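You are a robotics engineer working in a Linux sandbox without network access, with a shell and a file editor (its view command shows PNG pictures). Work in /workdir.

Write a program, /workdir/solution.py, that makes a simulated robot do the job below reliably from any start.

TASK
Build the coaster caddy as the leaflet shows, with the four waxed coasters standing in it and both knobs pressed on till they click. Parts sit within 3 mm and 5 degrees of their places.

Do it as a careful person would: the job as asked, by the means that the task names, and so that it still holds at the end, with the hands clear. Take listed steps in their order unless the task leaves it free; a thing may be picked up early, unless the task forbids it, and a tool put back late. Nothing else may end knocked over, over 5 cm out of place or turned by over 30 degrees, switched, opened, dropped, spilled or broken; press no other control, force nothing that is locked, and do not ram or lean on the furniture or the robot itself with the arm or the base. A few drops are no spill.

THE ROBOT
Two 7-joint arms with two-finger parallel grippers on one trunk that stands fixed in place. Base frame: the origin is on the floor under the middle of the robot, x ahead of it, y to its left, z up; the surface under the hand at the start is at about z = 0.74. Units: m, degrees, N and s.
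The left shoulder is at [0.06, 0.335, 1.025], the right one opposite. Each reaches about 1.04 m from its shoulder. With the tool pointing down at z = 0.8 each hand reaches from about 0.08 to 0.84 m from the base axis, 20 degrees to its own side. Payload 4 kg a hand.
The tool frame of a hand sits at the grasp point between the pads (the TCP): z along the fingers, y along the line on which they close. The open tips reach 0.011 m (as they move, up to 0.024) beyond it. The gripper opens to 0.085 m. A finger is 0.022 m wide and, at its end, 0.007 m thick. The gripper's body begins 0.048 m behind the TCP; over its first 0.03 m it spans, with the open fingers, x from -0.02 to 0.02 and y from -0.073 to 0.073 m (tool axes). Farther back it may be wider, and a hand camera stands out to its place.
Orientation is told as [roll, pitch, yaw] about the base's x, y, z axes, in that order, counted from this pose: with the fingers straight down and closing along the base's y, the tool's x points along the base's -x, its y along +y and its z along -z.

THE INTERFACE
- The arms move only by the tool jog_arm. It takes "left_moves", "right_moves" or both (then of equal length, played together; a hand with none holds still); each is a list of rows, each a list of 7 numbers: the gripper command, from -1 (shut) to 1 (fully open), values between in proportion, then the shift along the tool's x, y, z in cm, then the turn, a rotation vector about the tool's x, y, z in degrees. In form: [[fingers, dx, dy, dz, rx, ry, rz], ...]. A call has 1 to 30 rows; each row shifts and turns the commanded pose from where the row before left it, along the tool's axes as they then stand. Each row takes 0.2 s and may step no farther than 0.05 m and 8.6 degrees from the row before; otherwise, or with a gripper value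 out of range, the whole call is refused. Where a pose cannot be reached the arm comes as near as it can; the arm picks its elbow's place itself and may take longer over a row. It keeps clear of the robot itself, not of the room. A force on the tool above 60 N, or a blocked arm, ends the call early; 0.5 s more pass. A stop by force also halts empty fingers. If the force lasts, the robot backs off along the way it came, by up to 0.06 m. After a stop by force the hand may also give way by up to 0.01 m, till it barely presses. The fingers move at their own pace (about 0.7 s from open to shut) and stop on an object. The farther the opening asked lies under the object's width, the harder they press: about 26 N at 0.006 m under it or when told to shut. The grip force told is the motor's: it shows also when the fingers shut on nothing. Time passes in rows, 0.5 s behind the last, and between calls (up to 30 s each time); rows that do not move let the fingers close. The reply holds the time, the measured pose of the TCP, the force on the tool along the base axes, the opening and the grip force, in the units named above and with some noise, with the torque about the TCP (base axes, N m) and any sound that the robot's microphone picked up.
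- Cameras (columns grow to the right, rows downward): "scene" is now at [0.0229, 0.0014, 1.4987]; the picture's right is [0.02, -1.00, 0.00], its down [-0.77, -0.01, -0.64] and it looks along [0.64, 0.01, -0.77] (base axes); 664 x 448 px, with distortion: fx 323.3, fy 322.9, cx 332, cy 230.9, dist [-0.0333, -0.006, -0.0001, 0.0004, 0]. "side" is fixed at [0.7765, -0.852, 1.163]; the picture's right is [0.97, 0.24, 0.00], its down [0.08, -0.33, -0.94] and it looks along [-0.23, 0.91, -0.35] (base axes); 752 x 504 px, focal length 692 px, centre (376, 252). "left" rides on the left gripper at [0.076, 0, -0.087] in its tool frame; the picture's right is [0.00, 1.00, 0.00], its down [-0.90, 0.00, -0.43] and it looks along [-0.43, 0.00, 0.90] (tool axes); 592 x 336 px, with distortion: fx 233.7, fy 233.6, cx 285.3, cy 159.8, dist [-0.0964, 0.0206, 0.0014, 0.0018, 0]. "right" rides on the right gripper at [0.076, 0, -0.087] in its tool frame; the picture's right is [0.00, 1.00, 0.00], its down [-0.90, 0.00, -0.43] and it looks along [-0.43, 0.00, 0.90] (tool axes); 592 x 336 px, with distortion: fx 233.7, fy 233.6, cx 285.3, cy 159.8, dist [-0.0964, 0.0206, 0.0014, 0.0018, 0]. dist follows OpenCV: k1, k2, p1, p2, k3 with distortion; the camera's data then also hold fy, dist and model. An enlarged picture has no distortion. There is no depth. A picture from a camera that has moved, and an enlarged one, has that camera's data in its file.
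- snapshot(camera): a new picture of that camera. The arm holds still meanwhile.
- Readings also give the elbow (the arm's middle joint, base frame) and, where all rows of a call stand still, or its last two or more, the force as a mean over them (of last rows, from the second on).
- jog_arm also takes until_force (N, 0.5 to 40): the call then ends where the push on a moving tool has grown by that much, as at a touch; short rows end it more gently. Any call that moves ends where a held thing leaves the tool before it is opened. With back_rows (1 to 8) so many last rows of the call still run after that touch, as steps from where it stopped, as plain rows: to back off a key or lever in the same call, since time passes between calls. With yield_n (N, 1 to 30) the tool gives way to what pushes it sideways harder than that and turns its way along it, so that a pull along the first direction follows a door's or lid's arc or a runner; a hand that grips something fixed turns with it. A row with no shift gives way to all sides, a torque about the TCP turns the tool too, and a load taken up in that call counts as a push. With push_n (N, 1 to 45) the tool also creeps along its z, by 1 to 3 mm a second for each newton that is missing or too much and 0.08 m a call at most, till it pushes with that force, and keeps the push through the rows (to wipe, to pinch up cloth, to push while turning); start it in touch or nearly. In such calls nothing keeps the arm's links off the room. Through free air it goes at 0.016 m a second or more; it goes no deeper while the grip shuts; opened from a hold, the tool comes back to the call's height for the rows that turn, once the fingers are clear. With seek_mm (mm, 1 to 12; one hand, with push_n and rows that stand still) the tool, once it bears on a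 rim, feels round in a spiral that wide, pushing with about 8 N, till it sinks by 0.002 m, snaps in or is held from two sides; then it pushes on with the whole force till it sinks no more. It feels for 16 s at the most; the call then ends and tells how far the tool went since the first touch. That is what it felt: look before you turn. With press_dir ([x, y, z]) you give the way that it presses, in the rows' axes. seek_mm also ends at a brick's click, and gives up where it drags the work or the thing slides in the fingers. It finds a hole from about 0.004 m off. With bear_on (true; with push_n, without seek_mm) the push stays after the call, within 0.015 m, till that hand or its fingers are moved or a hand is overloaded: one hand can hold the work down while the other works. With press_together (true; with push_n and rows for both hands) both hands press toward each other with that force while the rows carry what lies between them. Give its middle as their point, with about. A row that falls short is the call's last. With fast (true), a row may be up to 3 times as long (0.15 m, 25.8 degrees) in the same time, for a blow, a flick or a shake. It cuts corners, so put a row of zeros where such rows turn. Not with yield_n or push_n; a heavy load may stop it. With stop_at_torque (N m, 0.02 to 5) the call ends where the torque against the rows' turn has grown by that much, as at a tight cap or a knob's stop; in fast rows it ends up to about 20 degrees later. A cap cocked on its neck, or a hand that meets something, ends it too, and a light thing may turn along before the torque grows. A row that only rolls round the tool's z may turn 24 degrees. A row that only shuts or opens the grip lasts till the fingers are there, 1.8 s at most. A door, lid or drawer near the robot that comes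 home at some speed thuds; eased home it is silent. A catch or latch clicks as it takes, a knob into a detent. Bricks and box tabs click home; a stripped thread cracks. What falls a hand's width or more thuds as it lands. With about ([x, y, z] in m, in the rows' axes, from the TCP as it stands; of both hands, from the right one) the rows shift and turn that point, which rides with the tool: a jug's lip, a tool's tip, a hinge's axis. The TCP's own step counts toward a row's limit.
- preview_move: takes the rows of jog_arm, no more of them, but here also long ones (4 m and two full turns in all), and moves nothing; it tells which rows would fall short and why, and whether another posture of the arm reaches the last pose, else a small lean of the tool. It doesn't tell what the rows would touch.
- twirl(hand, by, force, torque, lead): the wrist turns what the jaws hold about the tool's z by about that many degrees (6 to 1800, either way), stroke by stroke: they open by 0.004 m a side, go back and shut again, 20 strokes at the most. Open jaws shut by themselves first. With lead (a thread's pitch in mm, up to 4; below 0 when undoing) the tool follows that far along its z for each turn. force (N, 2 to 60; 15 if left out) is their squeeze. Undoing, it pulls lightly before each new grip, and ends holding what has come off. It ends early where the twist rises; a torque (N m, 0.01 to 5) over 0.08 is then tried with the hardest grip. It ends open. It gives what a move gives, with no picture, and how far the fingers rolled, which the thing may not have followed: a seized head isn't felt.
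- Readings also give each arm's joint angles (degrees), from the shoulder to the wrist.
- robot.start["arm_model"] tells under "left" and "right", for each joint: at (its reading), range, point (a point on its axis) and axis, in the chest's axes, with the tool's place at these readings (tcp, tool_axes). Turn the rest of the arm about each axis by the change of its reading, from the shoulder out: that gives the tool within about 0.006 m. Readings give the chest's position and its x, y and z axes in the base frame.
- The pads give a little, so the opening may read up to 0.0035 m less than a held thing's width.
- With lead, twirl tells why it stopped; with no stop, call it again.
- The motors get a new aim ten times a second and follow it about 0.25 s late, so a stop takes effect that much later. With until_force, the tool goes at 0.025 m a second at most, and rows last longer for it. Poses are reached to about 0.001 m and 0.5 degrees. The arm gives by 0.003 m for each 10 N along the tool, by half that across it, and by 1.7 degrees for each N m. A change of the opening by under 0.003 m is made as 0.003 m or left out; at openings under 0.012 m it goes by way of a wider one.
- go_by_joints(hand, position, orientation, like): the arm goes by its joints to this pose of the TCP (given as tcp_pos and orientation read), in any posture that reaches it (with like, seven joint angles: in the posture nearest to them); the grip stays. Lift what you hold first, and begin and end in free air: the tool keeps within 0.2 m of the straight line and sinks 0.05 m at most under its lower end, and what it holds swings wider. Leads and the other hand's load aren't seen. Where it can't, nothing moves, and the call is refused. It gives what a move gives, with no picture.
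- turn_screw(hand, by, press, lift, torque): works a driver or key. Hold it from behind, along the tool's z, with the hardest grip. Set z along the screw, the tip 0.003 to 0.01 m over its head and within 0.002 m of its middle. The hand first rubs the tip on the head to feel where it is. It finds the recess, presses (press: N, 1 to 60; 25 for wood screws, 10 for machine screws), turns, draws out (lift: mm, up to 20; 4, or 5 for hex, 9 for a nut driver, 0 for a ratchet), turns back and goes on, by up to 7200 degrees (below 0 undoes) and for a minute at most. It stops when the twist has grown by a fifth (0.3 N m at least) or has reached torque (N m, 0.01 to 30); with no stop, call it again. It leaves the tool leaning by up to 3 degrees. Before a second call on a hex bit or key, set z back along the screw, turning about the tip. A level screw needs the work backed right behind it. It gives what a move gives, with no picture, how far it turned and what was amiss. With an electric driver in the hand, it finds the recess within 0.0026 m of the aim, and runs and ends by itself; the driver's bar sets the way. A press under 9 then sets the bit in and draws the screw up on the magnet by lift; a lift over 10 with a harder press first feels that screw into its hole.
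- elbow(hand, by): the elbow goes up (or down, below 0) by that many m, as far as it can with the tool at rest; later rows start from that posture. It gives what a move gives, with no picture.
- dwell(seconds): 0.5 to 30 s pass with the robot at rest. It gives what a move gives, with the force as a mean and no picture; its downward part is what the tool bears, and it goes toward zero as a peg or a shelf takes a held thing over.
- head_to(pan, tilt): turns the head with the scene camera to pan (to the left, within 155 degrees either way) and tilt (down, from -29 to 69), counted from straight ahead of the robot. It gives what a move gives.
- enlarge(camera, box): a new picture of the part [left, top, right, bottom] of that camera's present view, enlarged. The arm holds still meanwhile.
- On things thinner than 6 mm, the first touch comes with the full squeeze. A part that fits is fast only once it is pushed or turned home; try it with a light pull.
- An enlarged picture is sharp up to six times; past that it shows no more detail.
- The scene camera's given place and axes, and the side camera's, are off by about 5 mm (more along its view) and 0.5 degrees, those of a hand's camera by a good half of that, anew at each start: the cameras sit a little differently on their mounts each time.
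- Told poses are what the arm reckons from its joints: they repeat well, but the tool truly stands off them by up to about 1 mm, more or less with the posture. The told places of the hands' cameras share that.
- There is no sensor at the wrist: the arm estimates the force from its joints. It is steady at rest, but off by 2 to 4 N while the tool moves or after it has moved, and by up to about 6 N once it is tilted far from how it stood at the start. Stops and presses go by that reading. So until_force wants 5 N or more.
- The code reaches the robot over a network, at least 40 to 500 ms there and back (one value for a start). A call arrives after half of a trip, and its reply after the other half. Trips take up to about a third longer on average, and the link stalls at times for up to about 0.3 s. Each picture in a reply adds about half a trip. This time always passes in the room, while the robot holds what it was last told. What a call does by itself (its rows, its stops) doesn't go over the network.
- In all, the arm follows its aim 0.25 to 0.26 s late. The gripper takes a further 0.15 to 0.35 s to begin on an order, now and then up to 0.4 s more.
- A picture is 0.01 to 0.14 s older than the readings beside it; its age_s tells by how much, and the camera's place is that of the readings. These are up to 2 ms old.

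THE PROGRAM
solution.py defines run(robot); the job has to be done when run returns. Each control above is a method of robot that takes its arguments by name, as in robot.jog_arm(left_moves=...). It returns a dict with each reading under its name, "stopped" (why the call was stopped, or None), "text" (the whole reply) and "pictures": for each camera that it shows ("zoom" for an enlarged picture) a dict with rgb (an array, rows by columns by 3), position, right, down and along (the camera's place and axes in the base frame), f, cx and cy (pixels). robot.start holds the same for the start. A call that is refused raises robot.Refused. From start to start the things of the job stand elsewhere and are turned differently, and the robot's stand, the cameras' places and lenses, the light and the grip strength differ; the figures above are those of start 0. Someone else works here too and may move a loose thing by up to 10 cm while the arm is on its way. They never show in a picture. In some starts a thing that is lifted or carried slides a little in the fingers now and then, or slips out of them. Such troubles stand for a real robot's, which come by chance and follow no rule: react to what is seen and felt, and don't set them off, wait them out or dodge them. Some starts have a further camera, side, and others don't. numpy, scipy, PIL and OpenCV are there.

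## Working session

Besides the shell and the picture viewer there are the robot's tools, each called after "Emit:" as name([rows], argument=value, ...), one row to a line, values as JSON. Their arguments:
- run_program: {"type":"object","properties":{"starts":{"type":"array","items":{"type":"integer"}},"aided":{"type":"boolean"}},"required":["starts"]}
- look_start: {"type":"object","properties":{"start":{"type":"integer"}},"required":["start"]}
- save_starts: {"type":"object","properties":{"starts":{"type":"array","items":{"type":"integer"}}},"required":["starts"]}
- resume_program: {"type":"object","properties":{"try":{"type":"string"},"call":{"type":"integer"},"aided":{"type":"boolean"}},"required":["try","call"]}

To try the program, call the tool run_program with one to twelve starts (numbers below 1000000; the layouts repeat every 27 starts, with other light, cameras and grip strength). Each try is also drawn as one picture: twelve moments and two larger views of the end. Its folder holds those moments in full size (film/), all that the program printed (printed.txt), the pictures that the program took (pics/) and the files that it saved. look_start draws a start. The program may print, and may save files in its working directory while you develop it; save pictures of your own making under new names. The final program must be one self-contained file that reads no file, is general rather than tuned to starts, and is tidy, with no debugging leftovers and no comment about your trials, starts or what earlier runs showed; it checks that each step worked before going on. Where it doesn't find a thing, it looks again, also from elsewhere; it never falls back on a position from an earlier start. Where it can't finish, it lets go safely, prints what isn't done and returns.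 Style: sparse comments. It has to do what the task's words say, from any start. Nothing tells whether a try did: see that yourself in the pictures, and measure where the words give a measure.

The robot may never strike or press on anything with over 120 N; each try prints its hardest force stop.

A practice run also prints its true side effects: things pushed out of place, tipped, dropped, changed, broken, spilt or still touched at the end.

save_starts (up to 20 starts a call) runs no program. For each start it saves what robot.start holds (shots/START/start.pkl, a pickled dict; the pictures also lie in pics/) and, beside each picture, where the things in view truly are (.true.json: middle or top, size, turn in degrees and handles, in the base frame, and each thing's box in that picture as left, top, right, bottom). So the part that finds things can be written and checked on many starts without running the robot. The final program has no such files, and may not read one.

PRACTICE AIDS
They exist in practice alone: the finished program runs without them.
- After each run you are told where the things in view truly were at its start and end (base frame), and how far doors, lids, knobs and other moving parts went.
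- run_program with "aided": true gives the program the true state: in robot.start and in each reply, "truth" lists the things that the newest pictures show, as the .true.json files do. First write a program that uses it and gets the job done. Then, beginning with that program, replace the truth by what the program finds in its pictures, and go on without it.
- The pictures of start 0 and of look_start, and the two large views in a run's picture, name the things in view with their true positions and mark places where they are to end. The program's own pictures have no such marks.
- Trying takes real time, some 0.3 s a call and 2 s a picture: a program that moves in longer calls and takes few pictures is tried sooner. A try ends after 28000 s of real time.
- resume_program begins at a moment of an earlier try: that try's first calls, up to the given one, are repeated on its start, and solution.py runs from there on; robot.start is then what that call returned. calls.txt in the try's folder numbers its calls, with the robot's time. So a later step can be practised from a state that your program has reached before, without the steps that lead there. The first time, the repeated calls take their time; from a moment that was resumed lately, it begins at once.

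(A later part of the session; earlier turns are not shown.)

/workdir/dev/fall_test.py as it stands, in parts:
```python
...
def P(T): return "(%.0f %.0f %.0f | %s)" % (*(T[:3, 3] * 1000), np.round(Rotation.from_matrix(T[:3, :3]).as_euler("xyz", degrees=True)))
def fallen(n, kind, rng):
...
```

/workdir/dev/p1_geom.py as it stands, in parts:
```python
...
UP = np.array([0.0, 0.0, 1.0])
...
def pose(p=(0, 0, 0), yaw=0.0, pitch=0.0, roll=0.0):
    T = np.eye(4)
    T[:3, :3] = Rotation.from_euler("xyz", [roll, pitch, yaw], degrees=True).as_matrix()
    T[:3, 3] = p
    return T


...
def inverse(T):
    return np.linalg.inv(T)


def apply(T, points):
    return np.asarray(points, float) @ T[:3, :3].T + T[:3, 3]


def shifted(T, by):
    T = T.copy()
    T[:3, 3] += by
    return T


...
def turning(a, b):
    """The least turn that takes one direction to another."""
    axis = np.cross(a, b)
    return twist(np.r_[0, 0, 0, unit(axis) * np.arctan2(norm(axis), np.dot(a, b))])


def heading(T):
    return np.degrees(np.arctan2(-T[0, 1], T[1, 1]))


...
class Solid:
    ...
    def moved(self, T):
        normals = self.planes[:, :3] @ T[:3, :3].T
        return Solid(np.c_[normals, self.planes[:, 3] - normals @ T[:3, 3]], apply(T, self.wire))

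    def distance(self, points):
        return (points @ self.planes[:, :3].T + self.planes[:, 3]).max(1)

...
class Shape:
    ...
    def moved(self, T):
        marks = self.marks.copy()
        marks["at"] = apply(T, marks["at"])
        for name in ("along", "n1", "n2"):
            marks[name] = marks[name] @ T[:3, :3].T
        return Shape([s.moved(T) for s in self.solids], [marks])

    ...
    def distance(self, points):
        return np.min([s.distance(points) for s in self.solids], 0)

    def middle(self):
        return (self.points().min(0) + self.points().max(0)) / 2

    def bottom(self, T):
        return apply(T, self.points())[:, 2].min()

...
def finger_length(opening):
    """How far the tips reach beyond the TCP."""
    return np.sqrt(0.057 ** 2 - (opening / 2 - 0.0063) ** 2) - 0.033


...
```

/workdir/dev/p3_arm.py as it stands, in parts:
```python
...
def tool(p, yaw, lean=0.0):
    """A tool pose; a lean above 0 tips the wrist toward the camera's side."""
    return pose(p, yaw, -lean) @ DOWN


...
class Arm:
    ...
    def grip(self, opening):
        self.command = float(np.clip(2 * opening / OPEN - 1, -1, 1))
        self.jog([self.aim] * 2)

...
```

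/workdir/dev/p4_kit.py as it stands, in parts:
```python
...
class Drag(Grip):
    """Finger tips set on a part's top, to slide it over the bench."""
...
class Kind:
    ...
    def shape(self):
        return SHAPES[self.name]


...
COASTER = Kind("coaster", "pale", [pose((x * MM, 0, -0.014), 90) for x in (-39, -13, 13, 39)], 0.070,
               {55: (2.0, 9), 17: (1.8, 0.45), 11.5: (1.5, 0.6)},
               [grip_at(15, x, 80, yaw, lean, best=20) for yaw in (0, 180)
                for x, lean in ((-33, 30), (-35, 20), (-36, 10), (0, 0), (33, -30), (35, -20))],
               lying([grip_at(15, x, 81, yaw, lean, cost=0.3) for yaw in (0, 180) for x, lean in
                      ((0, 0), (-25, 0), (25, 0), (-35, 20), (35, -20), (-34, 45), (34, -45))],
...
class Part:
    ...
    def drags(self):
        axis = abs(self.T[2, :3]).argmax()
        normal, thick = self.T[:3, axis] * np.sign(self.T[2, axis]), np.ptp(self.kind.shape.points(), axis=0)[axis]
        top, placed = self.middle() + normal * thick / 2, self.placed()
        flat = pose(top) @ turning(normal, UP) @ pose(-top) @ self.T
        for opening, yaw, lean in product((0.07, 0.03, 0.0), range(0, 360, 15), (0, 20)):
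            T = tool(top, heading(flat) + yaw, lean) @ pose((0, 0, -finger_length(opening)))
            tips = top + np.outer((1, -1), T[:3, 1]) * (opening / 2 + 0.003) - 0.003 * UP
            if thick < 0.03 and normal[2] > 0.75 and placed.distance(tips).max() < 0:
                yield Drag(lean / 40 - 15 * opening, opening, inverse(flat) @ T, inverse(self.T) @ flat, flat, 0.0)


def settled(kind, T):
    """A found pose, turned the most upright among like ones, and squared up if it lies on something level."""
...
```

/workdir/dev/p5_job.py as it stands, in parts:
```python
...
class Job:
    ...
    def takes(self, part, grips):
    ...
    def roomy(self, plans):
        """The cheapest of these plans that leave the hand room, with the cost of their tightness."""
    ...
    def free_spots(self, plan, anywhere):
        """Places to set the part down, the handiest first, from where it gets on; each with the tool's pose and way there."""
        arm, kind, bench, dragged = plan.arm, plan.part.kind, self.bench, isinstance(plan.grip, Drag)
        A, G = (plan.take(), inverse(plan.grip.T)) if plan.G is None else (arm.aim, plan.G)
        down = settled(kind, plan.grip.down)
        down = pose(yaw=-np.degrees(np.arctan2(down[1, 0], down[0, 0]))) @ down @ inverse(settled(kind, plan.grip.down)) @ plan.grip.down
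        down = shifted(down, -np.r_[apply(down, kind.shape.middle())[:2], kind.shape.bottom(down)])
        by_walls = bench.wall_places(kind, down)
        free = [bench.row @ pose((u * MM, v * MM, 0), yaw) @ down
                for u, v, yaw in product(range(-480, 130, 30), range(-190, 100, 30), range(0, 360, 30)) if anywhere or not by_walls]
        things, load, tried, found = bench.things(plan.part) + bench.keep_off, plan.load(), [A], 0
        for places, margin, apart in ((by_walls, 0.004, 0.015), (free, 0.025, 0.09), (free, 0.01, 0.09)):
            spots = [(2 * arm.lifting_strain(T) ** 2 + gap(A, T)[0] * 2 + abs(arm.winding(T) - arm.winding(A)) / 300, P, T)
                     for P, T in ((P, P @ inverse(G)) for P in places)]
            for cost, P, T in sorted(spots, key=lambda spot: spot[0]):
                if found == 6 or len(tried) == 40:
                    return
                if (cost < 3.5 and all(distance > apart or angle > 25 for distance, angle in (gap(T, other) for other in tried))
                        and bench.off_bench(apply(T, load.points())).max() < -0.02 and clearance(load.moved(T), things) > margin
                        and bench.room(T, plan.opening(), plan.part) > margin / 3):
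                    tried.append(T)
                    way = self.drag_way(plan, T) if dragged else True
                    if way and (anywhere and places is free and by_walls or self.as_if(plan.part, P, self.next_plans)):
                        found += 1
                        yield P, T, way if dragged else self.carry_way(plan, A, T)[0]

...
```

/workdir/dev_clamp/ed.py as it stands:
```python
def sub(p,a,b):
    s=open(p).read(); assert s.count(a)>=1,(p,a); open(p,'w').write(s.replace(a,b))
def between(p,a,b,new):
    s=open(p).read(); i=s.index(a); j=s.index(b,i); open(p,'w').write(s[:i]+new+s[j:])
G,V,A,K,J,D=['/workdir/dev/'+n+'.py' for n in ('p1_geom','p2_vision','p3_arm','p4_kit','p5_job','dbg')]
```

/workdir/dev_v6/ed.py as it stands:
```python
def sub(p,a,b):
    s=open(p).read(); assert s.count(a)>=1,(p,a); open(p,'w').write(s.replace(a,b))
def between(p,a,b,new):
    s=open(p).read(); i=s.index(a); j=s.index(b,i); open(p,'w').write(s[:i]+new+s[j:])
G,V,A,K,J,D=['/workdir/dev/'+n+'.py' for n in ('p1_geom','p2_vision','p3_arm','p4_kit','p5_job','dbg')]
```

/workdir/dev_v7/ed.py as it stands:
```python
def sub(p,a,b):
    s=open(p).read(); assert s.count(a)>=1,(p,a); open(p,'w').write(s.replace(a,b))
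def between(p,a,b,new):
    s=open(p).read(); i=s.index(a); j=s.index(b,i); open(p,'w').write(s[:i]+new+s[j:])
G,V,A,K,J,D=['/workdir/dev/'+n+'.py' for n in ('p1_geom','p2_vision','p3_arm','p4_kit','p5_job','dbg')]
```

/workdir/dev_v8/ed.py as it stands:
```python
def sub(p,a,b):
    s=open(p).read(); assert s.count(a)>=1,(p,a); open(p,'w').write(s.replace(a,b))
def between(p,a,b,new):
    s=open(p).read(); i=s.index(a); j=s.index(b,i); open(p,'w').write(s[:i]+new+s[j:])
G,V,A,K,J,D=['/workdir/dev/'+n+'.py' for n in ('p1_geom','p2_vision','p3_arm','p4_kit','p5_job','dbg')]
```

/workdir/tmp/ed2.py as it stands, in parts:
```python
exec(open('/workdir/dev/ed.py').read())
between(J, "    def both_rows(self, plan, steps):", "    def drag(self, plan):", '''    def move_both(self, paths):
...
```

```bash
cd /workdir && cat dev/p3_arm.py; cat dev/dbg.py dev/drop.py dev/resume.sh mk.sh
```

```text
# ---------------------------------------------------------------- the arms

CAMERA = camera_pose((0.076, 0, -0.087), (0, 1, 0), (-0.903, 0, -0.43), (-0.43, 0, 0.903))
OPEN = 0.085
TIP = 0.024
UPPER_ARM, FOREARM = 0.421, 0.314
STRIDE = 0.01
SLACK = spread(0.7, 0.7, 0.7, 0.3, 0.3, 0.3)  # between the commanded and the reached pose


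def tool(p, yaw, lean=0.0):
    """A tool pose; a lean above 0 tips the wrist toward the camera's side."""
    return pose(p, yaw, -lean) @ DOWN


def wrist(T):
    return T[:3, 3] - 0.31 * T[:3, 2]


def drawn_back(T, by):
    """The tool lifted so that the pads stay in their planes."""
    return shifted(T, by * unit(UP - T[:3, 1] * T[2, 1]))


def touching(T, point, way):
    """The tool, turned as T, where its shut fingers meet a point when they come this way."""
    way, half = way @ T[:3, :3], np.array([0.008, 0.0065])
    corner = np.r_[np.clip(0.1 * way[:2], -half, half), TIP - 0.003] + 0.003 * unit(way * (1, 0, 1))
    return shifted(T, point - apply(T, corner))


def swing_of(T):
    return untwist(turning(-UP, T[:3, 2]))[3:]


def yaw_of(T):
    """The tool's yaw once it is swung back to point down."""
    return np.degrees(np.arctan2(-T[1, 0] - T[0, 1], T[1, 1] - T[0, 0]))


def line(A, B, step, turn=7.0):
    """The poses on the straight way from A to B, without A."""
    distance, angle = gap(A, B)
    count = int(max(1, np.ceil(distance / step), np.ceil(angle / turn)))
    v = untwist(inverse(A) @ B)
    return [A @ twist(v * k / count) for k in range(1, count + 1)]


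def paced(poses, step):
    """The same way in even steps, without its first pose."""
    effort = np.cumsum([0.0] + [max(d / step, a / 7.0, 1e-6) for d, a in map(gap, poses, poses[1:])])
    at = np.interp(np.linspace(0, effort[-1], int(effort[-1]) + 2)[1:], effort, np.arange(len(poses)))
    below = np.minimum(at.astype(int), len(poses) - 2)
    return [poses[i] @ twist(untwist(inverse(poses[i]) @ poses[i + 1]) * (s - i)) for i, s in zip(below, at)]


def rows_along(start, path, command):
    """Rows count to two decimals, so each makes up for the rounding of those before it."""
    rows, units = [], np.repeat((0.01, np.pi / 180), 3)
    for T in path:
        row = (untwist(inverse(start) @ T) / units).round(2)
        start = start @ twist(row * units)
        rows.append([command] + row.tolist())
    return rows


class Relief:
    """A height map of obstacles round a level frame, each with its margin to the sides."""
    CELL, HALF, OVER = 0.002, 400, 0.018

    def __init__(self, frame, off_bench, *groups):
        self.frame, self.off_bench = frame, off_bench
        self.top = np.zeros((2 * self.HALF,) * 2, np.float32)
        for shape, margin in groups:
            top = np.zeros_like(self.top)
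            for solid in shape.solids:
                inside = np.zeros(top.shape, np.uint8)
                cv2.fillConvexPoly(inside, cv2.convexHull(self.cells(solid.wire)[:, ::-1].astype(np.int32)), 1)
                i, j = np.nonzero(inside)
                under = apply(frame, np.c_[i - self.HALF, j - self.HALF, 0 * i] * self.CELL)[:, :2]
                roof = solid.planes[solid.planes[:, 2] > 0.05]
                top[i, j] = np.maximum(top[i, j], (-(under @ roof[:, :2].T + roof[:, 3]) / roof[:, 2]).min(1))
            disc = cv2.getStructuringElement(cv2.MORPH_ELLIPSE, (2 * round(margin / self.CELL) + 1,) * 2)
            self.top = np.maximum(self.top, cv2.dilate(top, disc))

    def cells(self, points):
        return np.round(apply(inverse(self.frame), points)[..., :2] / self.CELL).astype(int) + self.HALF

    def levels(self, points, places):
        """How high these points must be lifted to pass over it, when shifted to each of a grid of places."""
        points = points[np.argsort(points[:, 2])]
        cells = self.cells(points + places[0, 0])
        skip = round(STRIDE / self.CELL)
        rows, columns = (skip * np.arange(n) for n in places.shape[:2])
        level = np.zeros(places.shape[:2])
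        for n in np.unique(cells // (2, 2), axis=0, return_index=True)[1]:
            strip = self.top.take(cells[n, 0] + rows, 0, mode="clip").take(cells[n, 1] + columns, 1, mode="clip")
            level = np.maximum(level, strip - points[n, 2])
        return level + self.OVER


class Arm:
    def __init__(self, robot, side):
        self.robot, self.side = robot, side
        self.sign = 1 if side == "left" else -1
        self.shoulder = np.array([0.06, 0.335 * self.sign, 1.025])
        self.rest = tool((0.13, 0.75 * self.sign, 1.08), 130 * self.sign)
        self.home = tool((0.47, 0.22 * self.sign, 1.14), 150 * self.sign)
        self.command, self.stuck, self.clicked = 1.0, False, False
        self.camera, self.camera_match = CAMERA, 0.0
        self.note(robot.start)
        self.aim = self.T

    def note(self, reply):
        roll, pitch, yaw = reply[self.side + "_orientation"]
        self.T = pose(reply[self.side + "_tcp_pos"], yaw, pitch, roll) @ DOWN
        self.width = reply[self.side + "_gripper_width"]
        self.force = np.array(reply[self.side + "_force"])
        self.joints = reply[self.side + "_joint angles"]
        self.reply, text = reply, reply["text"]
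        if "snap" in text or "pop" in text:  # a catch takes, or comes undone
            self.clicked = text.rfind("snap") > text.rfind("pop")

    def azimuth(self, T):
        x, y, _ = wrist(T) - self.shoulder
        return np.degrees(np.arctan2(y, x))

    def winding(self, T, about=165):
        """The tool's yaw against the arm's own direction; the wrist turns through 0 to 360."""
        turn = self.sign * (yaw_of(T) - self.azimuth(T))
        return about + wrap(turn - about)

    def strain(self, T):
        """0 well within reach, 1 at its limit."""
        reach = wrist(T) - self.shoulder
        distance, turn = norm(reach), self.winding(T)
        bend = np.arccos(np.clip((distance ** 2 + FOREARM ** 2 - UPPER_ARM ** 2) / (2 * distance * FOREARM), -1, 1))
        rise = np.arcsin(reach[2] / distance) - bend
        fold = np.degrees(np.arccos(np.r_[unit(reach[:2]) * np.cos(rise), np.sin(rise)] @ T[:3, 2]))
        return max(0.0, (distance - 0.67) / 0.055, (0.34 - distance) / 0.07, (10 - turn) / 28, (turn - 310) / 40,
                   (fold - 98) / 16, (25 - fold) / 25, (0.22 - norm(wrist(T)[:2])) / 0.12)

    def lifting_strain(self, T):
        return max(self.strain(T), self.strain(raised(T, 0.08)))

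    def turns(self, A, B, shares, from_here, loaded=True):
        """Orientations between those of A and B, the way that the wrist can turn. A load stays upright."""
        turn_a = self.winding(A, 180 - self.joints[6]) if from_here else self.winding(A)
        yaws = self.azimuth(A) + self.sign * turn_a, self.azimuth(B) + self.sign * self.winding(B)
        turns = []
        for s in shares:
            yaw = yaws[0] + s * (yaws[1] - yaws[0])
            a, b = (apply(pose(yaw=loaded * (yaw - own)), swing_of(T)) for T, own in zip((A, B), yaws))
            turns.append(twist(np.r_[0, 0, 0, a + s * (b - a)]) @ tool((0, 0, 0), yaw))
        return turns

    def sweep(self, A, B):
        """The poses from A to B, round the shoulder."""
        ends = np.array([wrist(A), wrist(B)]) - self.shoulder
        shares = np.linspace(0, 1, 25)
        places = ends[0] + np.outer(shares, ends[1] - ends[0])
        places[:, :2] = unit(places[:, :2]) * np.maximum(norm(places[:, :2]), min(0.32, *norm(ends[:, :2])))[:, None]
        turns = self.turns(A, B, shares, True, False)
        return paced([shifted(R, p + self.shoulder - wrist(R)) for R, p in zip(turns, places)], 0.035)

    def lowest_way(self, A, B, hand, load, relief, from_here):
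        """The way from A to over B that keeps a load low over a relief, and over the bench.

        Returns its poses, how many of them lead up to its last roomy place, and its cost.
        """
        fine = self.turns(A, B, np.linspace(0, 1, 9), from_here)
        turns = self.turns(A, B, np.linspace(0, 1, int(8 * gap(*fine[:2])[1] / 7) + 2), from_here)
        frame = pose((*B[:2, 3], 0), heading(relief.frame))
        start = apply(inverse(frame), A[:3, 3])[:2] / STRIDE
        first = np.floor(np.minimum(start, 0)).astype(int) - 22
        size = np.ceil(np.maximum(start, 0)).astype(int) + 23 - first
        places = apply(frame, np.pad((np.moveaxis(np.indices(size), 0, -1) + first) * STRIDE, ((0, 0), (0, 0), (0, 1))))
        level = np.array([relief.levels(apply(R, (hand + load).points()), places) for R in turns])
        level[1:-1] = ndimage.maximum_filter(level, (1, 3, 3))[1:-1]
        roomy = ndimage.maximum_filter(level, (1, 3, 3))
        reach = np.array([norm(places + z[..., None] * UP + wrist(R) - self.shoulder) for R, z in zip(turns, level)])
        brink = np.array([relief.off_bench(places + apply(R, load.middle())) for R in turns]) + 0.06
        toll = 1 + ((level + roomy) / 2 - level.min()) / 0.03
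        toll += (np.maximum(abs(reach - 0.51) - 0.15, 0) / 0.02) ** 2 + (np.maximum(brink, 0) / 0.02) ** 2
        index = np.arange(level.size).reshape(level.shape)
        links = []
        for move in product((0, 1), (-1, 0, 1), (-1, 0, 1)):
            here, there = (tuple(slice(max(m, 0), n + min(m, 0)) for m, n in zip(way, level.shape)) for way in (-np.array(move), move))
            cost = STRIDE * norm(np.array(move)) * (toll[here] + toll[there]) / 2 + abs(level[here] - level[there])
            links += [np.c_[cost.ravel(), index[there].ravel(), index[here].ravel()]] if any(move) else []
        cost, there, here = np.vstack(links).T
        graph = sparse.csr_matrix((cost, (there.astype(int), here.astype(int))), (level.size,) * 2)
        left, onward = sparse.csgraph.dijkstra(graph, indices=index[(-1, *-first)], return_predecessors=True)
        i, j = np.floor(start).astype(int) - first
        nodes = [min(index[0, i:i + 2, j:j + 2].ravel(), key=lambda node: left[node] + level.flat[node])]
        while onward[nodes[-1]] >= 0:
            nodes.append(onward[nodes[-1]])
        k, i, j = np.unravel_index(nodes, level.shape)
        need = ndimage.maximum_filter1d(level[k, i, j], 3)
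        need[0], need[-1] = max(need[0], A[2, 3]), max(need[-1], B[2, 3])
        count = np.arange(len(nodes))
        z = (need - 0.012 * abs(count[:, None] - count)).max(1)
        way = [shifted(turns[k[n]], places[i[n], j[n]] + z[n] * UP) for n in count]
        rise = line(A, raised(A, z[0] - A[2, 3]), 0.006)
        return rise + way, len(rise) + max(count[roomy[k, i, j] < z + 0.002], default=0) + 1, left[nodes[0]]

    def can_follow(self, path):
        pieces = np.array_split(np.arange(len(path)), min(len(path), 29))
        path = [path[max(piece, key=lambda i: self.strain(path[i]))] for piece in pieces] + path[-1:]
        try:
            reply = self.robot.preview_move(**{self.side + "_moves": rows_along(self.aim, path, self.command)})
        except self.robot.Refused:
            return False
        return "fall short" not in reply["text"]

    def jog(self, path, **options):
        """One call. Its rows count from the commanded pose, which is followed here as aim."""
        self.note(self.robot.jog_arm(**{self.side + "_moves": rows_along(self.aim, path, self.command)}, **options))
        lag = untwist(inverse(self.T) @ path[-1])
        if "row's line" in self.reply["text"]:
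            way = [T for A, B in zip([self.aim] + path, path) for T in line(A, B, 0.0003)]
            nearest = min(way, key=lambda T: norm(T[:3, 3] - self.T[:3, 3]))
            self.aim = self.T @ twist(np.clip(untwist(inverse(self.T) @ nearest), -SLACK, SLACK))
        elif self.reply["stopped"] or norm(lag[:3]) > 0.004:
            self.aim = self.T
        elif "until_force" in options or gap(self.aim, path[-1])[0] < 0.001:
            self.aim = path[-1]
        else:
            self.aim = self.T @ twist(np.clip(0.7 * lag, -SLACK, SLACK))
        return self.reply["stopped"]

    def follow(self, path, **options):
        """Goes through these poses; returns why it stopped early, or None."""
        for first in range(0, len(path), 27):
            chunk = path[first:first + 27]
            chunk = (line(self.aim, chunk[0], 0.048, 8.3) + chunk[1:])[:30]
            stopped = self.jog(chunk, **options)
            self.stuck = "out of reach" in self.reply["text"]
            if stopped or self.stuck:
                return stopped or "the pose is out of reach"
        return None

    def tangled(self):
        return self.stuck or self.joints[1] < -12 or abs(self.joints[2]) > 90

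    def go_home(self):
        self.note(self.robot.go_by_joints(hand=self.side, position=self.home[:3, 3].tolist(), orientation=[0, 0, 150 * self.sign],
                                          like=[15, 16, 0, 72, 0, 92, 15]))
        self.aim, self.stuck = self.T, False

    def grip(self, opening):
        self.command = float(np.clip(2 * opening / OPEN - 1, -1, 1))
        self.jog([self.aim] * 2)

    def look(self):
        self.note(self.robot.dwell(seconds=0.5))
        data = self.robot.snapshot(camera=self.side)["pictures"][self.side]
        self.calibrate(data)
        return Picture(data, self.T @ self.camera, finger_shape(self.width).moved(self.T))

    def calibrate(self, data):
        """Finds how the camera sits on the hand from the open pads, till they have shown clearly."""
        if self.width < OPEN - 0.001 or self.camera_match > 0.8:
            return
        pads, picture = draw_pads().moved(inverse(CAMERA)), Picture(data, pose())
        for shift in product((0, -0.004, 0.004), (0, -0.004, 0.004), (0, -0.007, 0.007)):
            found = fit([picture], Guess(pads, pose(shift), spread(2.2, 2.2, 6, 0.17, 0.17, 0.17)), reach=0.003)
            if found.match > self.camera_match:
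                self.camera, self.camera_match = CAMERA @ inverse(found.T), found.match


# ---- development hooks (not part of the final program)
import pickle, time, traceback
_L = open("log.txt", "w")
_T0 = time.time()
np.set_printoptions(precision=2, suppress=True, linewidth=220)
def LOG(*a):
    print("%4.0f" % (time.time() - _T0), *a, file=_L, flush=True)
def _show(v): return np.r_[v[:3] * 1000, np.degrees(v[3:])]
def _p(T): return "(%.1f %.1f %.1f | %s)" % (*(T[:3, 3] * 1000), np.round(Rotation.from_matrix(T[:3, :3]).as_euler("xyz", degrees=True), 1))
_N = [0, 0]
_JOB = [None]
class _Spy:
    def __init__(s, robot):
        s._r = robot; s.start = robot.start; s.Refused = robot.Refused; s.truth = robot.start.get("truth")
    def __getattr__(s, name):
        f = getattr(s._r, name)
        def call(**k):
            _N[0] += 1
            try:
                r = f(**k)
            except s.Refused as e:
                LOG("  #%d" % _N[0], name, "REFUSED", e); raise
            if name == "jog_arm":
                side = "left" if "left_moves" in k else "right"
                extra = {a: b for a, b in k.items() if not a.endswith("moves")}
                known = ("clock", "left_", "right_", "chest", "head", "left joints", "right joints")
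                rest = [l for l in r["text"].split("\n") if l.strip() and not l.startswith(known) and not l.startswith("truth")]
                LOG("  #%d t%.0f" % (_N[0], r["clock"]), side[0], len(k[side + "_moves"]), extra or "", r[side + "_tcp_pos"], r[side + "_orientation"], "F", r[side + "_force"], "w", r[side + "_gripper_width"], "J", np.round(r[side + "_joint angles"]).astype(int), "STOP" if r["stopped"] else "", " ".join(rest).replace("the force on the tool changed by as much as was asked; the commanded pose now lies on the row's line, as far along as the tool got", "F")[:400])
            elif name == "preview_move":
                LOG("  #%d" % _N[0], "preview", r["text"][:160].replace("\n", " "))
            elif name in ("snapshot", "enlarge"):
                s.truth = r.get("truth")
                LOG("  #%d" % _N[0], name, k.get("camera"))
            return r
        return call
def _wrap(cls, name, after):
    f = getattr(cls, name)
    def g(self, *a, **k):
        r = f(self, *a, **k); after(self, r, *a); return r
    setattr(cls, name, g)
def _state(tag, picture):
    job = _JOB[0]; b = job.bench
    st = dict(tag=tag, call=_N[0], data=picture.data, T=picture.T, hand=[(a.side, a.T, a.width) for a in job.arms], base=b.base, fixed=dict(b.fixed), rough=set(b.rough),
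              loose=[(p.kind.name, p.T, p.rough) for p in b.loose], fitted=[(p.kind.name, p.T) for p in b.fitted],
              held=job.holding and (job.holding.arm.side, job.holding.part.kind.name, job.holding.G), row=b.row, spot=job.spot, truth=job.robot.truth)
    pickle.dump(st, open("p%03d.pkl" % _N[0], "wb"))
_wrap(Arm, "look", lambda s, r: _state(s.side, r))
_wrap(Job, "overview", lambda s, r, *a: _state("scene", r))
_cal = Arm.calibrate
def _cal2(s, data):
    m = s.camera_match; _cal(s, data)
    if m != s.camera_match: LOG("calibrate", s.side, round(s.camera_match, 2), _show(untwist(inverse(CAMERA) @ s.camera)))
Arm.calibrate = _cal2
_wrap(Job, "choose", lambda s, r, *a: LOG("PLAN", r.part.kind.name, type(r.grip).__name__, r.arm.side, "cost %.2f" % r.cost, "part", _p(r.part.T), "grip", _p(r.grip.T @ DOWN), "rock %.0f" % gap(r.grip.rock, np.eye(4))[1], "seat", r.seat is not None and _p(r.seat), r.tilt))
_fit = fit
def fit(pictures, guess, *a, **k):
    r = _fit(pictures, guess, *a, **k)
    import sys
    caller = sys._getframe(1).f_code.co_name
    if caller == "refit": caller = sys._getframe(2).f_code.co_name
    if caller not in ("detect", "<genexpr>", "calibrate", "tried", "lies_down"):
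        LOG("    fit", caller, "sup %.2f m %.2f n %d" % (r.support, r.match, r.seen), "chg", _show(r.change), _p(r.T))
    return r
def _truth(s, r, *a):
    for t in s.robot.truth or []:
        if "caddy" in t["name"] and "leaflet" not in t["name"] or "waxed" in t["name"]:
            b = s.bench.base
            if norm(np.array(t["centre"][:2]) - b[:2, 3]) < 0.09:
                LOG("      true", t["name"], np.round(apply(inverse(b), t["centre"]) * 1000, 1), "yaw", round(wrap(t["yaw"] - heading(b)), 1), "tilt", t["tilt"])
_wrap(Job, "sits_right", _truth)
def _held_truth(s, r, *a):
    arm, part, G = a[0].arm, a[0].part, a[0].G
    mid = {"end piece": 0.071, "rail": 0.011, "coaster": 0.0475, "handle bar": 0.006, "knob": 0.011}[part.kind.name]
    c = apply(arm.T @ G, (0, 0, mid))
    ts = [t for t in s.robot.truth or [] if part.kind.name in t["name"]]
    if ts:
        t = min(ts, key=lambda t: norm(t["centre"] - c))
        bs = [u for u in s.robot.truth if u["name"] == "caddy base"]
        eb = (bs[0]["centre"] - apply(s.bench.base, (0, 0, -0.01))) if bs else np.zeros(3)
        LOG("      HELD true-believed", np.round((t["centre"] - c) @ (arm.T @ G)[:3, :3] * 1000, 1), "tilt", t["tilt"], "rel", np.round((t["centre"] - c - eb) @ (arm.T @ G)[:3, :3] * 1000, 1))
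_wrap(Watch, "slid", lambda s, r, *a: LOG("    SLIDE" if r else "    held", "[ %d ] weight %.2f" % (not r, s.weight.sum())))
_wrap(Arm, "go_home", lambda s, r, *a: LOG("NOTE home", s.side, s.joints, s.reply["stopped"], _p(s.T)))
_sight = Job.sight
def _sight2(self, plan):
    try: _sight(self, plan)
    finally: _held_truth(self, None, plan)
Job.sight = _sight2
def _touched(s, r, plan):
    LOG("NOTE touch", r); s.robot.snapshot(camera=plan.arm.side) if s.robot.truth else 0; _truth(s, r)
_wrap(Job, "press_home", _touched)
_wrap(Bench, "lies_down", lambda s, r, *a: r and LOG("NOTE lies down"))
_wrap(Job, "feel_top", lambda s, r, *a: LOG("NOTE proud %.1f" % (r * 1000)))
_wrap(Job, "pushes", lambda s, r, *a: LOG("NOTE pushes", [(e, _p(T @ DOWN)) for e, T in r]))
_wrap(Job, "standing", lambda s, r, *a: LOG("      at", r[0], "h %.1f" % (r[1] * 1000)))
_KINDS = {k.name: k for k in STEPS}
def _dump(job):
    b = job.bench
    pickle.dump(dict(base=b.base, fixed=b.fixed, rough=b.rough, row=b.row, keep_off=[(q.planes, q.wire) for q in b.keep_off.solids],
                     loose=[(p.kind.name, p.T, p.rough, p.stray) for p in b.loose], fitted=[(p.kind.name, p.T) for p in b.fitted], spot=job.spot,
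                     arms=[(a.camera, a.aim, a.command) for a in job.arms]), open("s%03d.pkl" % _N[0], "wb"))
    LOG("STATE at call", _N[0])
def _restore(job, st):
    b = job.bench
    b.base, b.fixed, b.rough, b.keep_off = st["base"], st["fixed"], st["rough"], Shape([Solid(*q) for q in st["keep_off"]])
    b.row = st["row"]
    job.spot = st.get("spot"); b.loose = [Part(_KINDS[n], *r) for n, *r in st["loose"]]; b.fitted = [Part(_KINDS[n], T, clicked=True) for n, T in st["fitted"]]
    for a, v in zip(job.arms, st["arms"]): a.camera, a.aim, a.command = v; a.camera_match = 1
_fit_one = Job.fit_one
def _fit_one2(self, kind):
    _dump(self); return _fit_one(self, kind)
Job.fit_one = _fit_one2
def _located(s, r, pictures, kind, spot):
    b = s
    LOG("LOCATED", kind.name, r, "loose", [(_p(p.T), np.round(p.middle() * 1000, 1)) for p in b.loose if p.stray], "fitted", len(b.fitted))
    LOG("      truth", [(t["centre"], t.get("yaw"), t.get("tilt")) for t in _JOB[0].robot.truth or [] if kind.name in t["name"]])
_wrap(Bench, "find_stray", _located)
_loc = locate
def locate(*a):
    r = _loc(*a); LOG("  locate", r and "score %.2f match %.2f n %d %s" % (r.score, r.match, r.seen, _p(r.T))); return r
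_step = Job.do_step
Job.do_step = lambda self, kind: self.bench.free_seats(kind) and _step(self, kind)
_init = Job.__init__
def _init2(self, robot):
    _JOB[0] = self; _init(self, robot)
Job.__init__ = _init2
_tinit = Trouble.__init__
Trouble.__init__ = lambda s, *a: ("couldn't be taken" in a[0] or LOG("TROUBLE", *a), _tinit(s, *a))[1]
_run = run
def run(robot):
    spy = _Spy(robot)
    _run(spy)
    if _JOB[0].bench.free_seats(KNOB) and spy.truth:
        for cam in ("left", "right", "scene"):
            r = spy.snapshot(camera=cam)
            LOG("FINAL", cam, [(t["name"], t["centre"], t.get("yaw"), t.get("tilt")) for t in r["truth"] if "caddy" in t["name"] or "waxed" in t["name"]])
    LOG("end")

# forced drops
import zlib
_rng = np.random.default_rng(int(time.time() * 1000) % 1000003)
_DROPS = dict(order=None, takes=0, at=None, done=0)
_DROP_P = np.array(globals().get("_DROP_P", [1, 1, 1, 1, 1.6, 1.6, 1.6, 1.6, 0.7, 0.5, 0.5]), float)
_DROPS["order"] = set(_rng.choice(11, globals().get("_DROP_N", 1), False, _DROP_P / _DROP_P.sum()).tolist())
_take0 = Job.take
def _take1(self, plan):
    _take0(self, plan)
    n = len(self.bench.fitted)
    if n in _DROPS["order"] and plan.seat is not None:
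        _DROPS["order"].discard(n); _DROPS["at"] = int(_rng.integers(7, 26))
Job.take = _take1
_move0 = Job.move
def _move1(self, arm, path, **options):
    if not self.holding or _DROPS["at"] is None or len(path) < 6:
        return _move0(self, arm, path, **options)
    k = min(_DROPS["at"], len(path) - 2, 25); _DROPS["at"] = None
    plan = self.holding
    rows = rows_along(arm.aim, path[:k + 2], arm.command)
    for r in rows[k - 1:]: r[0] = 2 * (plan.grip.width + 0.004) / OPEN - 1
    arm.note(arm.robot.jog_arm(**{arm.side + "_moves": rows})); arm.aim = arm.T
    LOG("DROP", plan.part.kind.name, "row", k, "of", len(path), "held", _p(plan.held()))
    arm.width = 0.0; _DROPS["done"] += 1
    self.check_hold()
Job.move = _move1
#!/bin/sh
# resume.sh RUN CALL [extra file]: dev build that takes up the state saved at that call
cd /workdir; cat dev/p[0-9]_*.py dev/dbg.py > solution.py
python3 - $1 $2 >> solution.py <<'P'
import sys,base64
d=base64.b64encode(open('/workdir/runs/%s/s%03d.pkl'%(sys.argv[1],int(sys.argv[2])),'rb').read()).decode()
print('import base64\n_ST = pickle.loads(base64.b64decode("%s"))\n_N[0] = %d\nJob.survey = lambda self: _restore(self, _ST)'%(d,int(sys.argv[2])))
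P
[ -n "$3" ] && cat $3 >> solution.py
python3 -m py_compile solution.py
#!/bin/sh
# ./mk.sh [final]
cd /workdir
if [ "$1" = final ]; then cat dev/p[0-9]_*.py > solution.py; else cat dev/p[0-9]_*.py dev/dbg.py > solution.py; fi
python3 -m py_compile solution.py && wc -l solution.py
```

```bash
cd /workdir && cat > tmp/t1.py <<'E'
exec(open('/workdir/dev/fall_test.py').read().split("if __name__=='__main__':\n  kind")[0])
for n in (0,1,2,3,5):
    rng=np.random.default_rng(n)
    job,part=fallen(n%27,COASTER,rng)
    if not job: continue
    d=list(part.drags()); t=list(job.takes(part,d)); r=job.roomy(t)
    print(n,P(part.T),len(d),len(t),len(r), part.middle())
    if r:
        plan=r[0]
        print([P(x[0]) for x in job.free_spots(plan,False)][:3], [P(x[0]) for x in job.free_spots(plan,True)][:3])
E
python3 tmp/t1.py
```

```text
0 (473 91 747 | [ 90.   0. -24.]) 0 0 0 [0.45 0.05 0.75]
1 (336 10 747 | [ 90.   0. 155.]) 0 0 0 [0.36 0.05 0.75]
2 (448 19 747 | [ -90.    0. -144.]) 144 288 6 [ 0.48 -0.02  0.75]
['(426 106 747 | [ -90.   -0. -135.])', '(411 120 747 | [ -90.   -0. -135.])', '(397 134 747 | [ -90.   -0. -135.])'] ['(426 106 747 | [ -90.   -0. -135.])', '(411 120 747 | [ -90.   -0. -135.])', '(397 134 747 | [ -90.   -0. -135.])']
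3 (322 138 747 | [-90.   0. -96.]) 144 283 9 [0.37 0.13 0.75]
['(378 156 747 | [-90.   0. -90.])', '(378 176 747 | [-90.   0. -90.])', '(378 196 747 | [-90.   0. -90.])'] ['(378 156 747 | [-90.   0. -90.])', '(378 176 747 | [-90.   0. -90.])', '(378 196 747 | [-90.   0. -90.])']
5 (283 43 747 | [ 90.   0. 152.]) 0 0 0 [0.31 0.08 0.75]
```

```bash
cd /workdir && cat > tmp/ed1.py <<'E'
exec(open('/workdir/dev/ed.py').read())
sub(K,"""        flat = pose(top) @ turning(normal, UP) @ pose(-top) @ self.T
        for opening, yaw, lean in product((0.07, 0.03, 0.0), range(0, 360, 15), (0, 20)):
            T = tool(top, heading(flat) + yaw, lean) @ pose((0, 0, -finger_length(opening)))
            tips = top + np.outer((1, -1), T[:3, 1]) * (opening / 2 + 0.003) - 0.003 * UP
            if thick < 0.03 and normal[2] > 0.75 and placed.distance(tips).max() < 0:
                yield Drag(lean / 40 - 15 * opening, opening, inverse(flat) @ T, inverse(self.T) @ flat, flat, 0.0)
""","""        flat = pose(top) @ turning(normal, UP) @ pose(-top) @ self.T
        along = np.degrees(np.arctan2(flat[1, 0], flat[0, 0]))
        for opening, yaw, lean in product((0.07, 0.03, 0.0), range(0, 360, 15), (0, 20)):
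            T = tool(top, along + yaw, lean) @ pose((0, 0, -finger_length(opening)))
            tips = top + np.outer((1, -1), T[:3, 1]) * (opening / 2 + 0.003) - 0.002 * UP
            if thick < 0.03 and normal[2] > 0.75 and placed.moved(flat @ inverse(self.T)).distance(tips).max() < 0:
                yield Drag(lean / 40 - 15 * opening, opening, inverse(flat) @ T, inverse(self.T) @ flat, pose(yaw=-along) @ flat, 0.0)
""")
sub(J,"""        down = settled(kind, plan.grip.down)
        down = pose(yaw=-np.degrees(np.arctan2(down[1, 0], down[0, 0]))) @ down @ inverse(settled(kind, plan.grip.down)) @ plan.grip.down
        down = shifted(down, -np.r_[apply(down, kind.shape.middle())[:2], kind.shape.bottom(down)])
""","""        down = shifted(plan.grip.down, -np.r_[apply(plan.grip.down, kind.shape.middle())[:2], kind.shape.bottom(plan.grip.down)])
""")
sub(K,"""        top, placed = self.middle() + normal * thick / 2, self.placed()
        flat = pose(top) @ turning(normal, UP) @ pose(-top) @ self.T
        along = np.degrees(np.arctan2(flat[1, 0], flat[0, 0]))
""","""        top = self.middle() + normal * thick / 2
        flat = pose(top) @ turning(normal, UP) @ pose(-top) @ self.T
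        along, placed = np.degrees(np.arctan2(flat[1, 0], flat[0, 0])), self.kind.shape.moved(flat)
""")
sub(K,"placed.moved(flat @ inverse(self.T)).distance","placed.distance")
E
python3 tmp/ed1.py && ./mk.sh && (python3 dev/fall_test.py c 0 1 2 3 4 5 6 7 8 9 10 11 12 13 > tmp/f1.txt 2>&1 & python3 dev/fall_test.py c 14 15 16 17 18 19 20 21 22 23 24 25 26 > tmp/f2.txt 2>&1; wait; cat tmp/f1.txt tmp/f2.txt)
```

```text
2297 solution.py
0 [454.  48.] Drag -0.6 d22 3s Pivot 0.5 d60 4s seat6.1 8s
1 [357.  53.] Drag -0.7 d56 2s Pivot 0.5 d60 2s seat4.4 5s
2 [476. -19.] Drag -0.6 d93 2s Pivot 0.5 d60 2s seat5.2 4s
3 [370. 134.] Drag -0.7 d60 2s Pivot 0.5 d60 3s seat4.7 6s
4 [428. 211.] Pivot 0.5 d59 0s seat5.1 2s
5 [306.  84.] Drag -0.7 d27 2s Pivot 0.5 d60 2s seat4.7 5s
6 [369.  71.] Drag -0.7 d102 2s Pivot 0.5 d60 2s seat4.7 5s
7 [359. 128.] Drag -0.7 d23 2s Pivot 0.5 d60 2s seat4.8 5s
8 [328. -44.] Drag -0.6 d50 2s Pivot 0.4 d60 3s seat4.4 4s
9 [401. 102.] Drag -0.7 d29 2s Pivot 0.5 d60 2s seat4.9 5s
10 [405. 165.] Drag -0.7 d23 2s Pivot 0.5 d60 2s seat4.4 4s
11 [419. 210.] Drag -0.7 d15 2s Pivot 0.5 d60 2s seat3.0 4s
12 [304. 115.] Drag -0.6 d29 2s Pivot 0.5 d60 2s seat4.7 5s
13 [296.  82.] Drag -0.6 d30 2s Pivot 0.5 d60 2s seat4.5 5s
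14 [472. -18.] Drag -0.6 d91 3s Pivot 0.4 d60 4s seat3.2 6s
15 [325. -45.] Pivot 0.4 d61 0s seat4.6 3s
16 [353.  27.] Drag -0.6 d22 2s Pivot 0.4 d60 2s seat4.8 5s
17 [316. 172.] Drag -0.5 d31 2s Pivot 0.5 d60 2s seat4.8 5s
18 [278. 143.] Drag -0.6 d47 3s Pivot 0.5 d60 3s seat4.9 6s
19 [475.  23.] Drag -0.6 d35 2s Pivot 0.5 d60 2s seat5.9 5s
20 [352. 123.] Drag -0.7 d25 2s Pivot 0.5 d60 2s seat4.8 5s
21 [300.  21.] Drag -0.6 d26 2s Pivot 0.4 d60 2s seat4.8 4s
22 [460.  38.] Drag -0.6 d24 3s Pivot 0.5 d60 3s seat4.5 5s
23 [359. 144.] Drag -0.7 d25 3s Pivot 0.5 d60 3s seat2.6 7s
24 [266. 150.] Drag -0.6 d60 2s Pivot 0.5 d60 2s seat4.6 4s
25 [410. 140.] Drag -0.7 d15 2s Pivot 0.5 d60 2s seat4.8 4s
26 [338. -48.] Drag -0.7 d104 2s Pivot 0.5 d60 2s seat4.6 4s
```

```bash
cd /workdir && cat tmp/e6.py tmp/e7.py; dev/resume.sh 050_start92 90 tmp/e6.py
```

```text
_ds = Job.do_step
def _ds2(self, kind):
    if kind in (COASTER, BAR, KNOB): raise Trouble("enough")
    _ds(self, kind)
Job.do_step = _ds2

_ds = Job.do_step
def _ds2(self, kind):
    if kind in (BAR, KNOB): raise Trouble("enough")
    _ds(self, kind)
Job.do_step = _ds2
```

Emit:
resume_program(try="050_start92", call=90, aided=true)

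```text
start 92: the program ran to its end; ended at 650 s after 239 calls; force stops 0; side effects: none; picture: runs/055_start92/film.png
truly, at the start (base frame, m): caddy base middle [0.532, 0.032, 0.75], turned -90.0 degrees; waxed coaster middle [0.535, 0.299, 0.792], turned 0.0 degrees; waxed coaster middle [0.535, 0.253, 0.792], turned 0.0 degrees; waxed coaster middle [0.535, 0.207, 0.792], turned 0.0 degrees; waxed coaster middle [0.535, 0.161, 0.792], turned 0.0 degrees; caddy end piece middle [0.535, -0.173, 0.83], turned -90.0 degrees; caddy rail middle [0.372, 0.139, 0.751], turned -92.0 degrees; caddy end piece middle [0.535, -0.237, 0.83], turned -90.0 degrees; caddy rail middle [0.422, 0.196, 0.751], turned -85.0 degrees; caddy handle bar middle [0.393, -0.072, 0.746], turned -61.0 degrees; caddy knob middle [0.51, -0.307, 0.751], turned 37.0 degrees; caddy knob middle [0.515, -0.106, 0.751], turned -90.0 degrees; coaster caddy leaflet middle [0.72, -0.013, 0.873], turned -89.0 degrees; red hose plug middle [0.495, -0.378, 0.747], turned -90.0 degrees; red hose plug middle [0.495, -0.432, 0.747], turned -90.0 degrees
truly, at the end (base frame, m): caddy base middle [0.532, 0.032, 0.75], turned -90.0 degrees; waxed coaster middle [0.535, 0.299, 0.792], turned 0.0 degrees; waxed coaster middle [0.535, 0.253, 0.792], turned 0.0 degrees; waxed coaster middle [0.535, 0.207, 0.792], turned 0.0 degrees; waxed coaster middle [0.535, 0.161, 0.792], turned 0.0 degrees; caddy end piece middle [0.533, 0.099, 0.831], turned -90.0 degrees; caddy rail middle [0.478, 0.033, 0.787], turned 89.0 degrees; caddy end piece middle [0.532, -0.033, 0.831], turned -90.0 degrees; caddy rail middle [0.587, 0.033, 0.787], turned 89.0 degrees; caddy handle bar middle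 [0.393, -0.072, 0.746], turned -61.0 degrees; caddy knob middle [0.51, -0.307, 0.751], turned 37.0 degrees; caddy knob middle [0.515, -0.106, 0.751], turned -90.0 degrees
Stopped: enough. Not fitted: 4 x coaster, 1 x handle bar, 2 x knob
```

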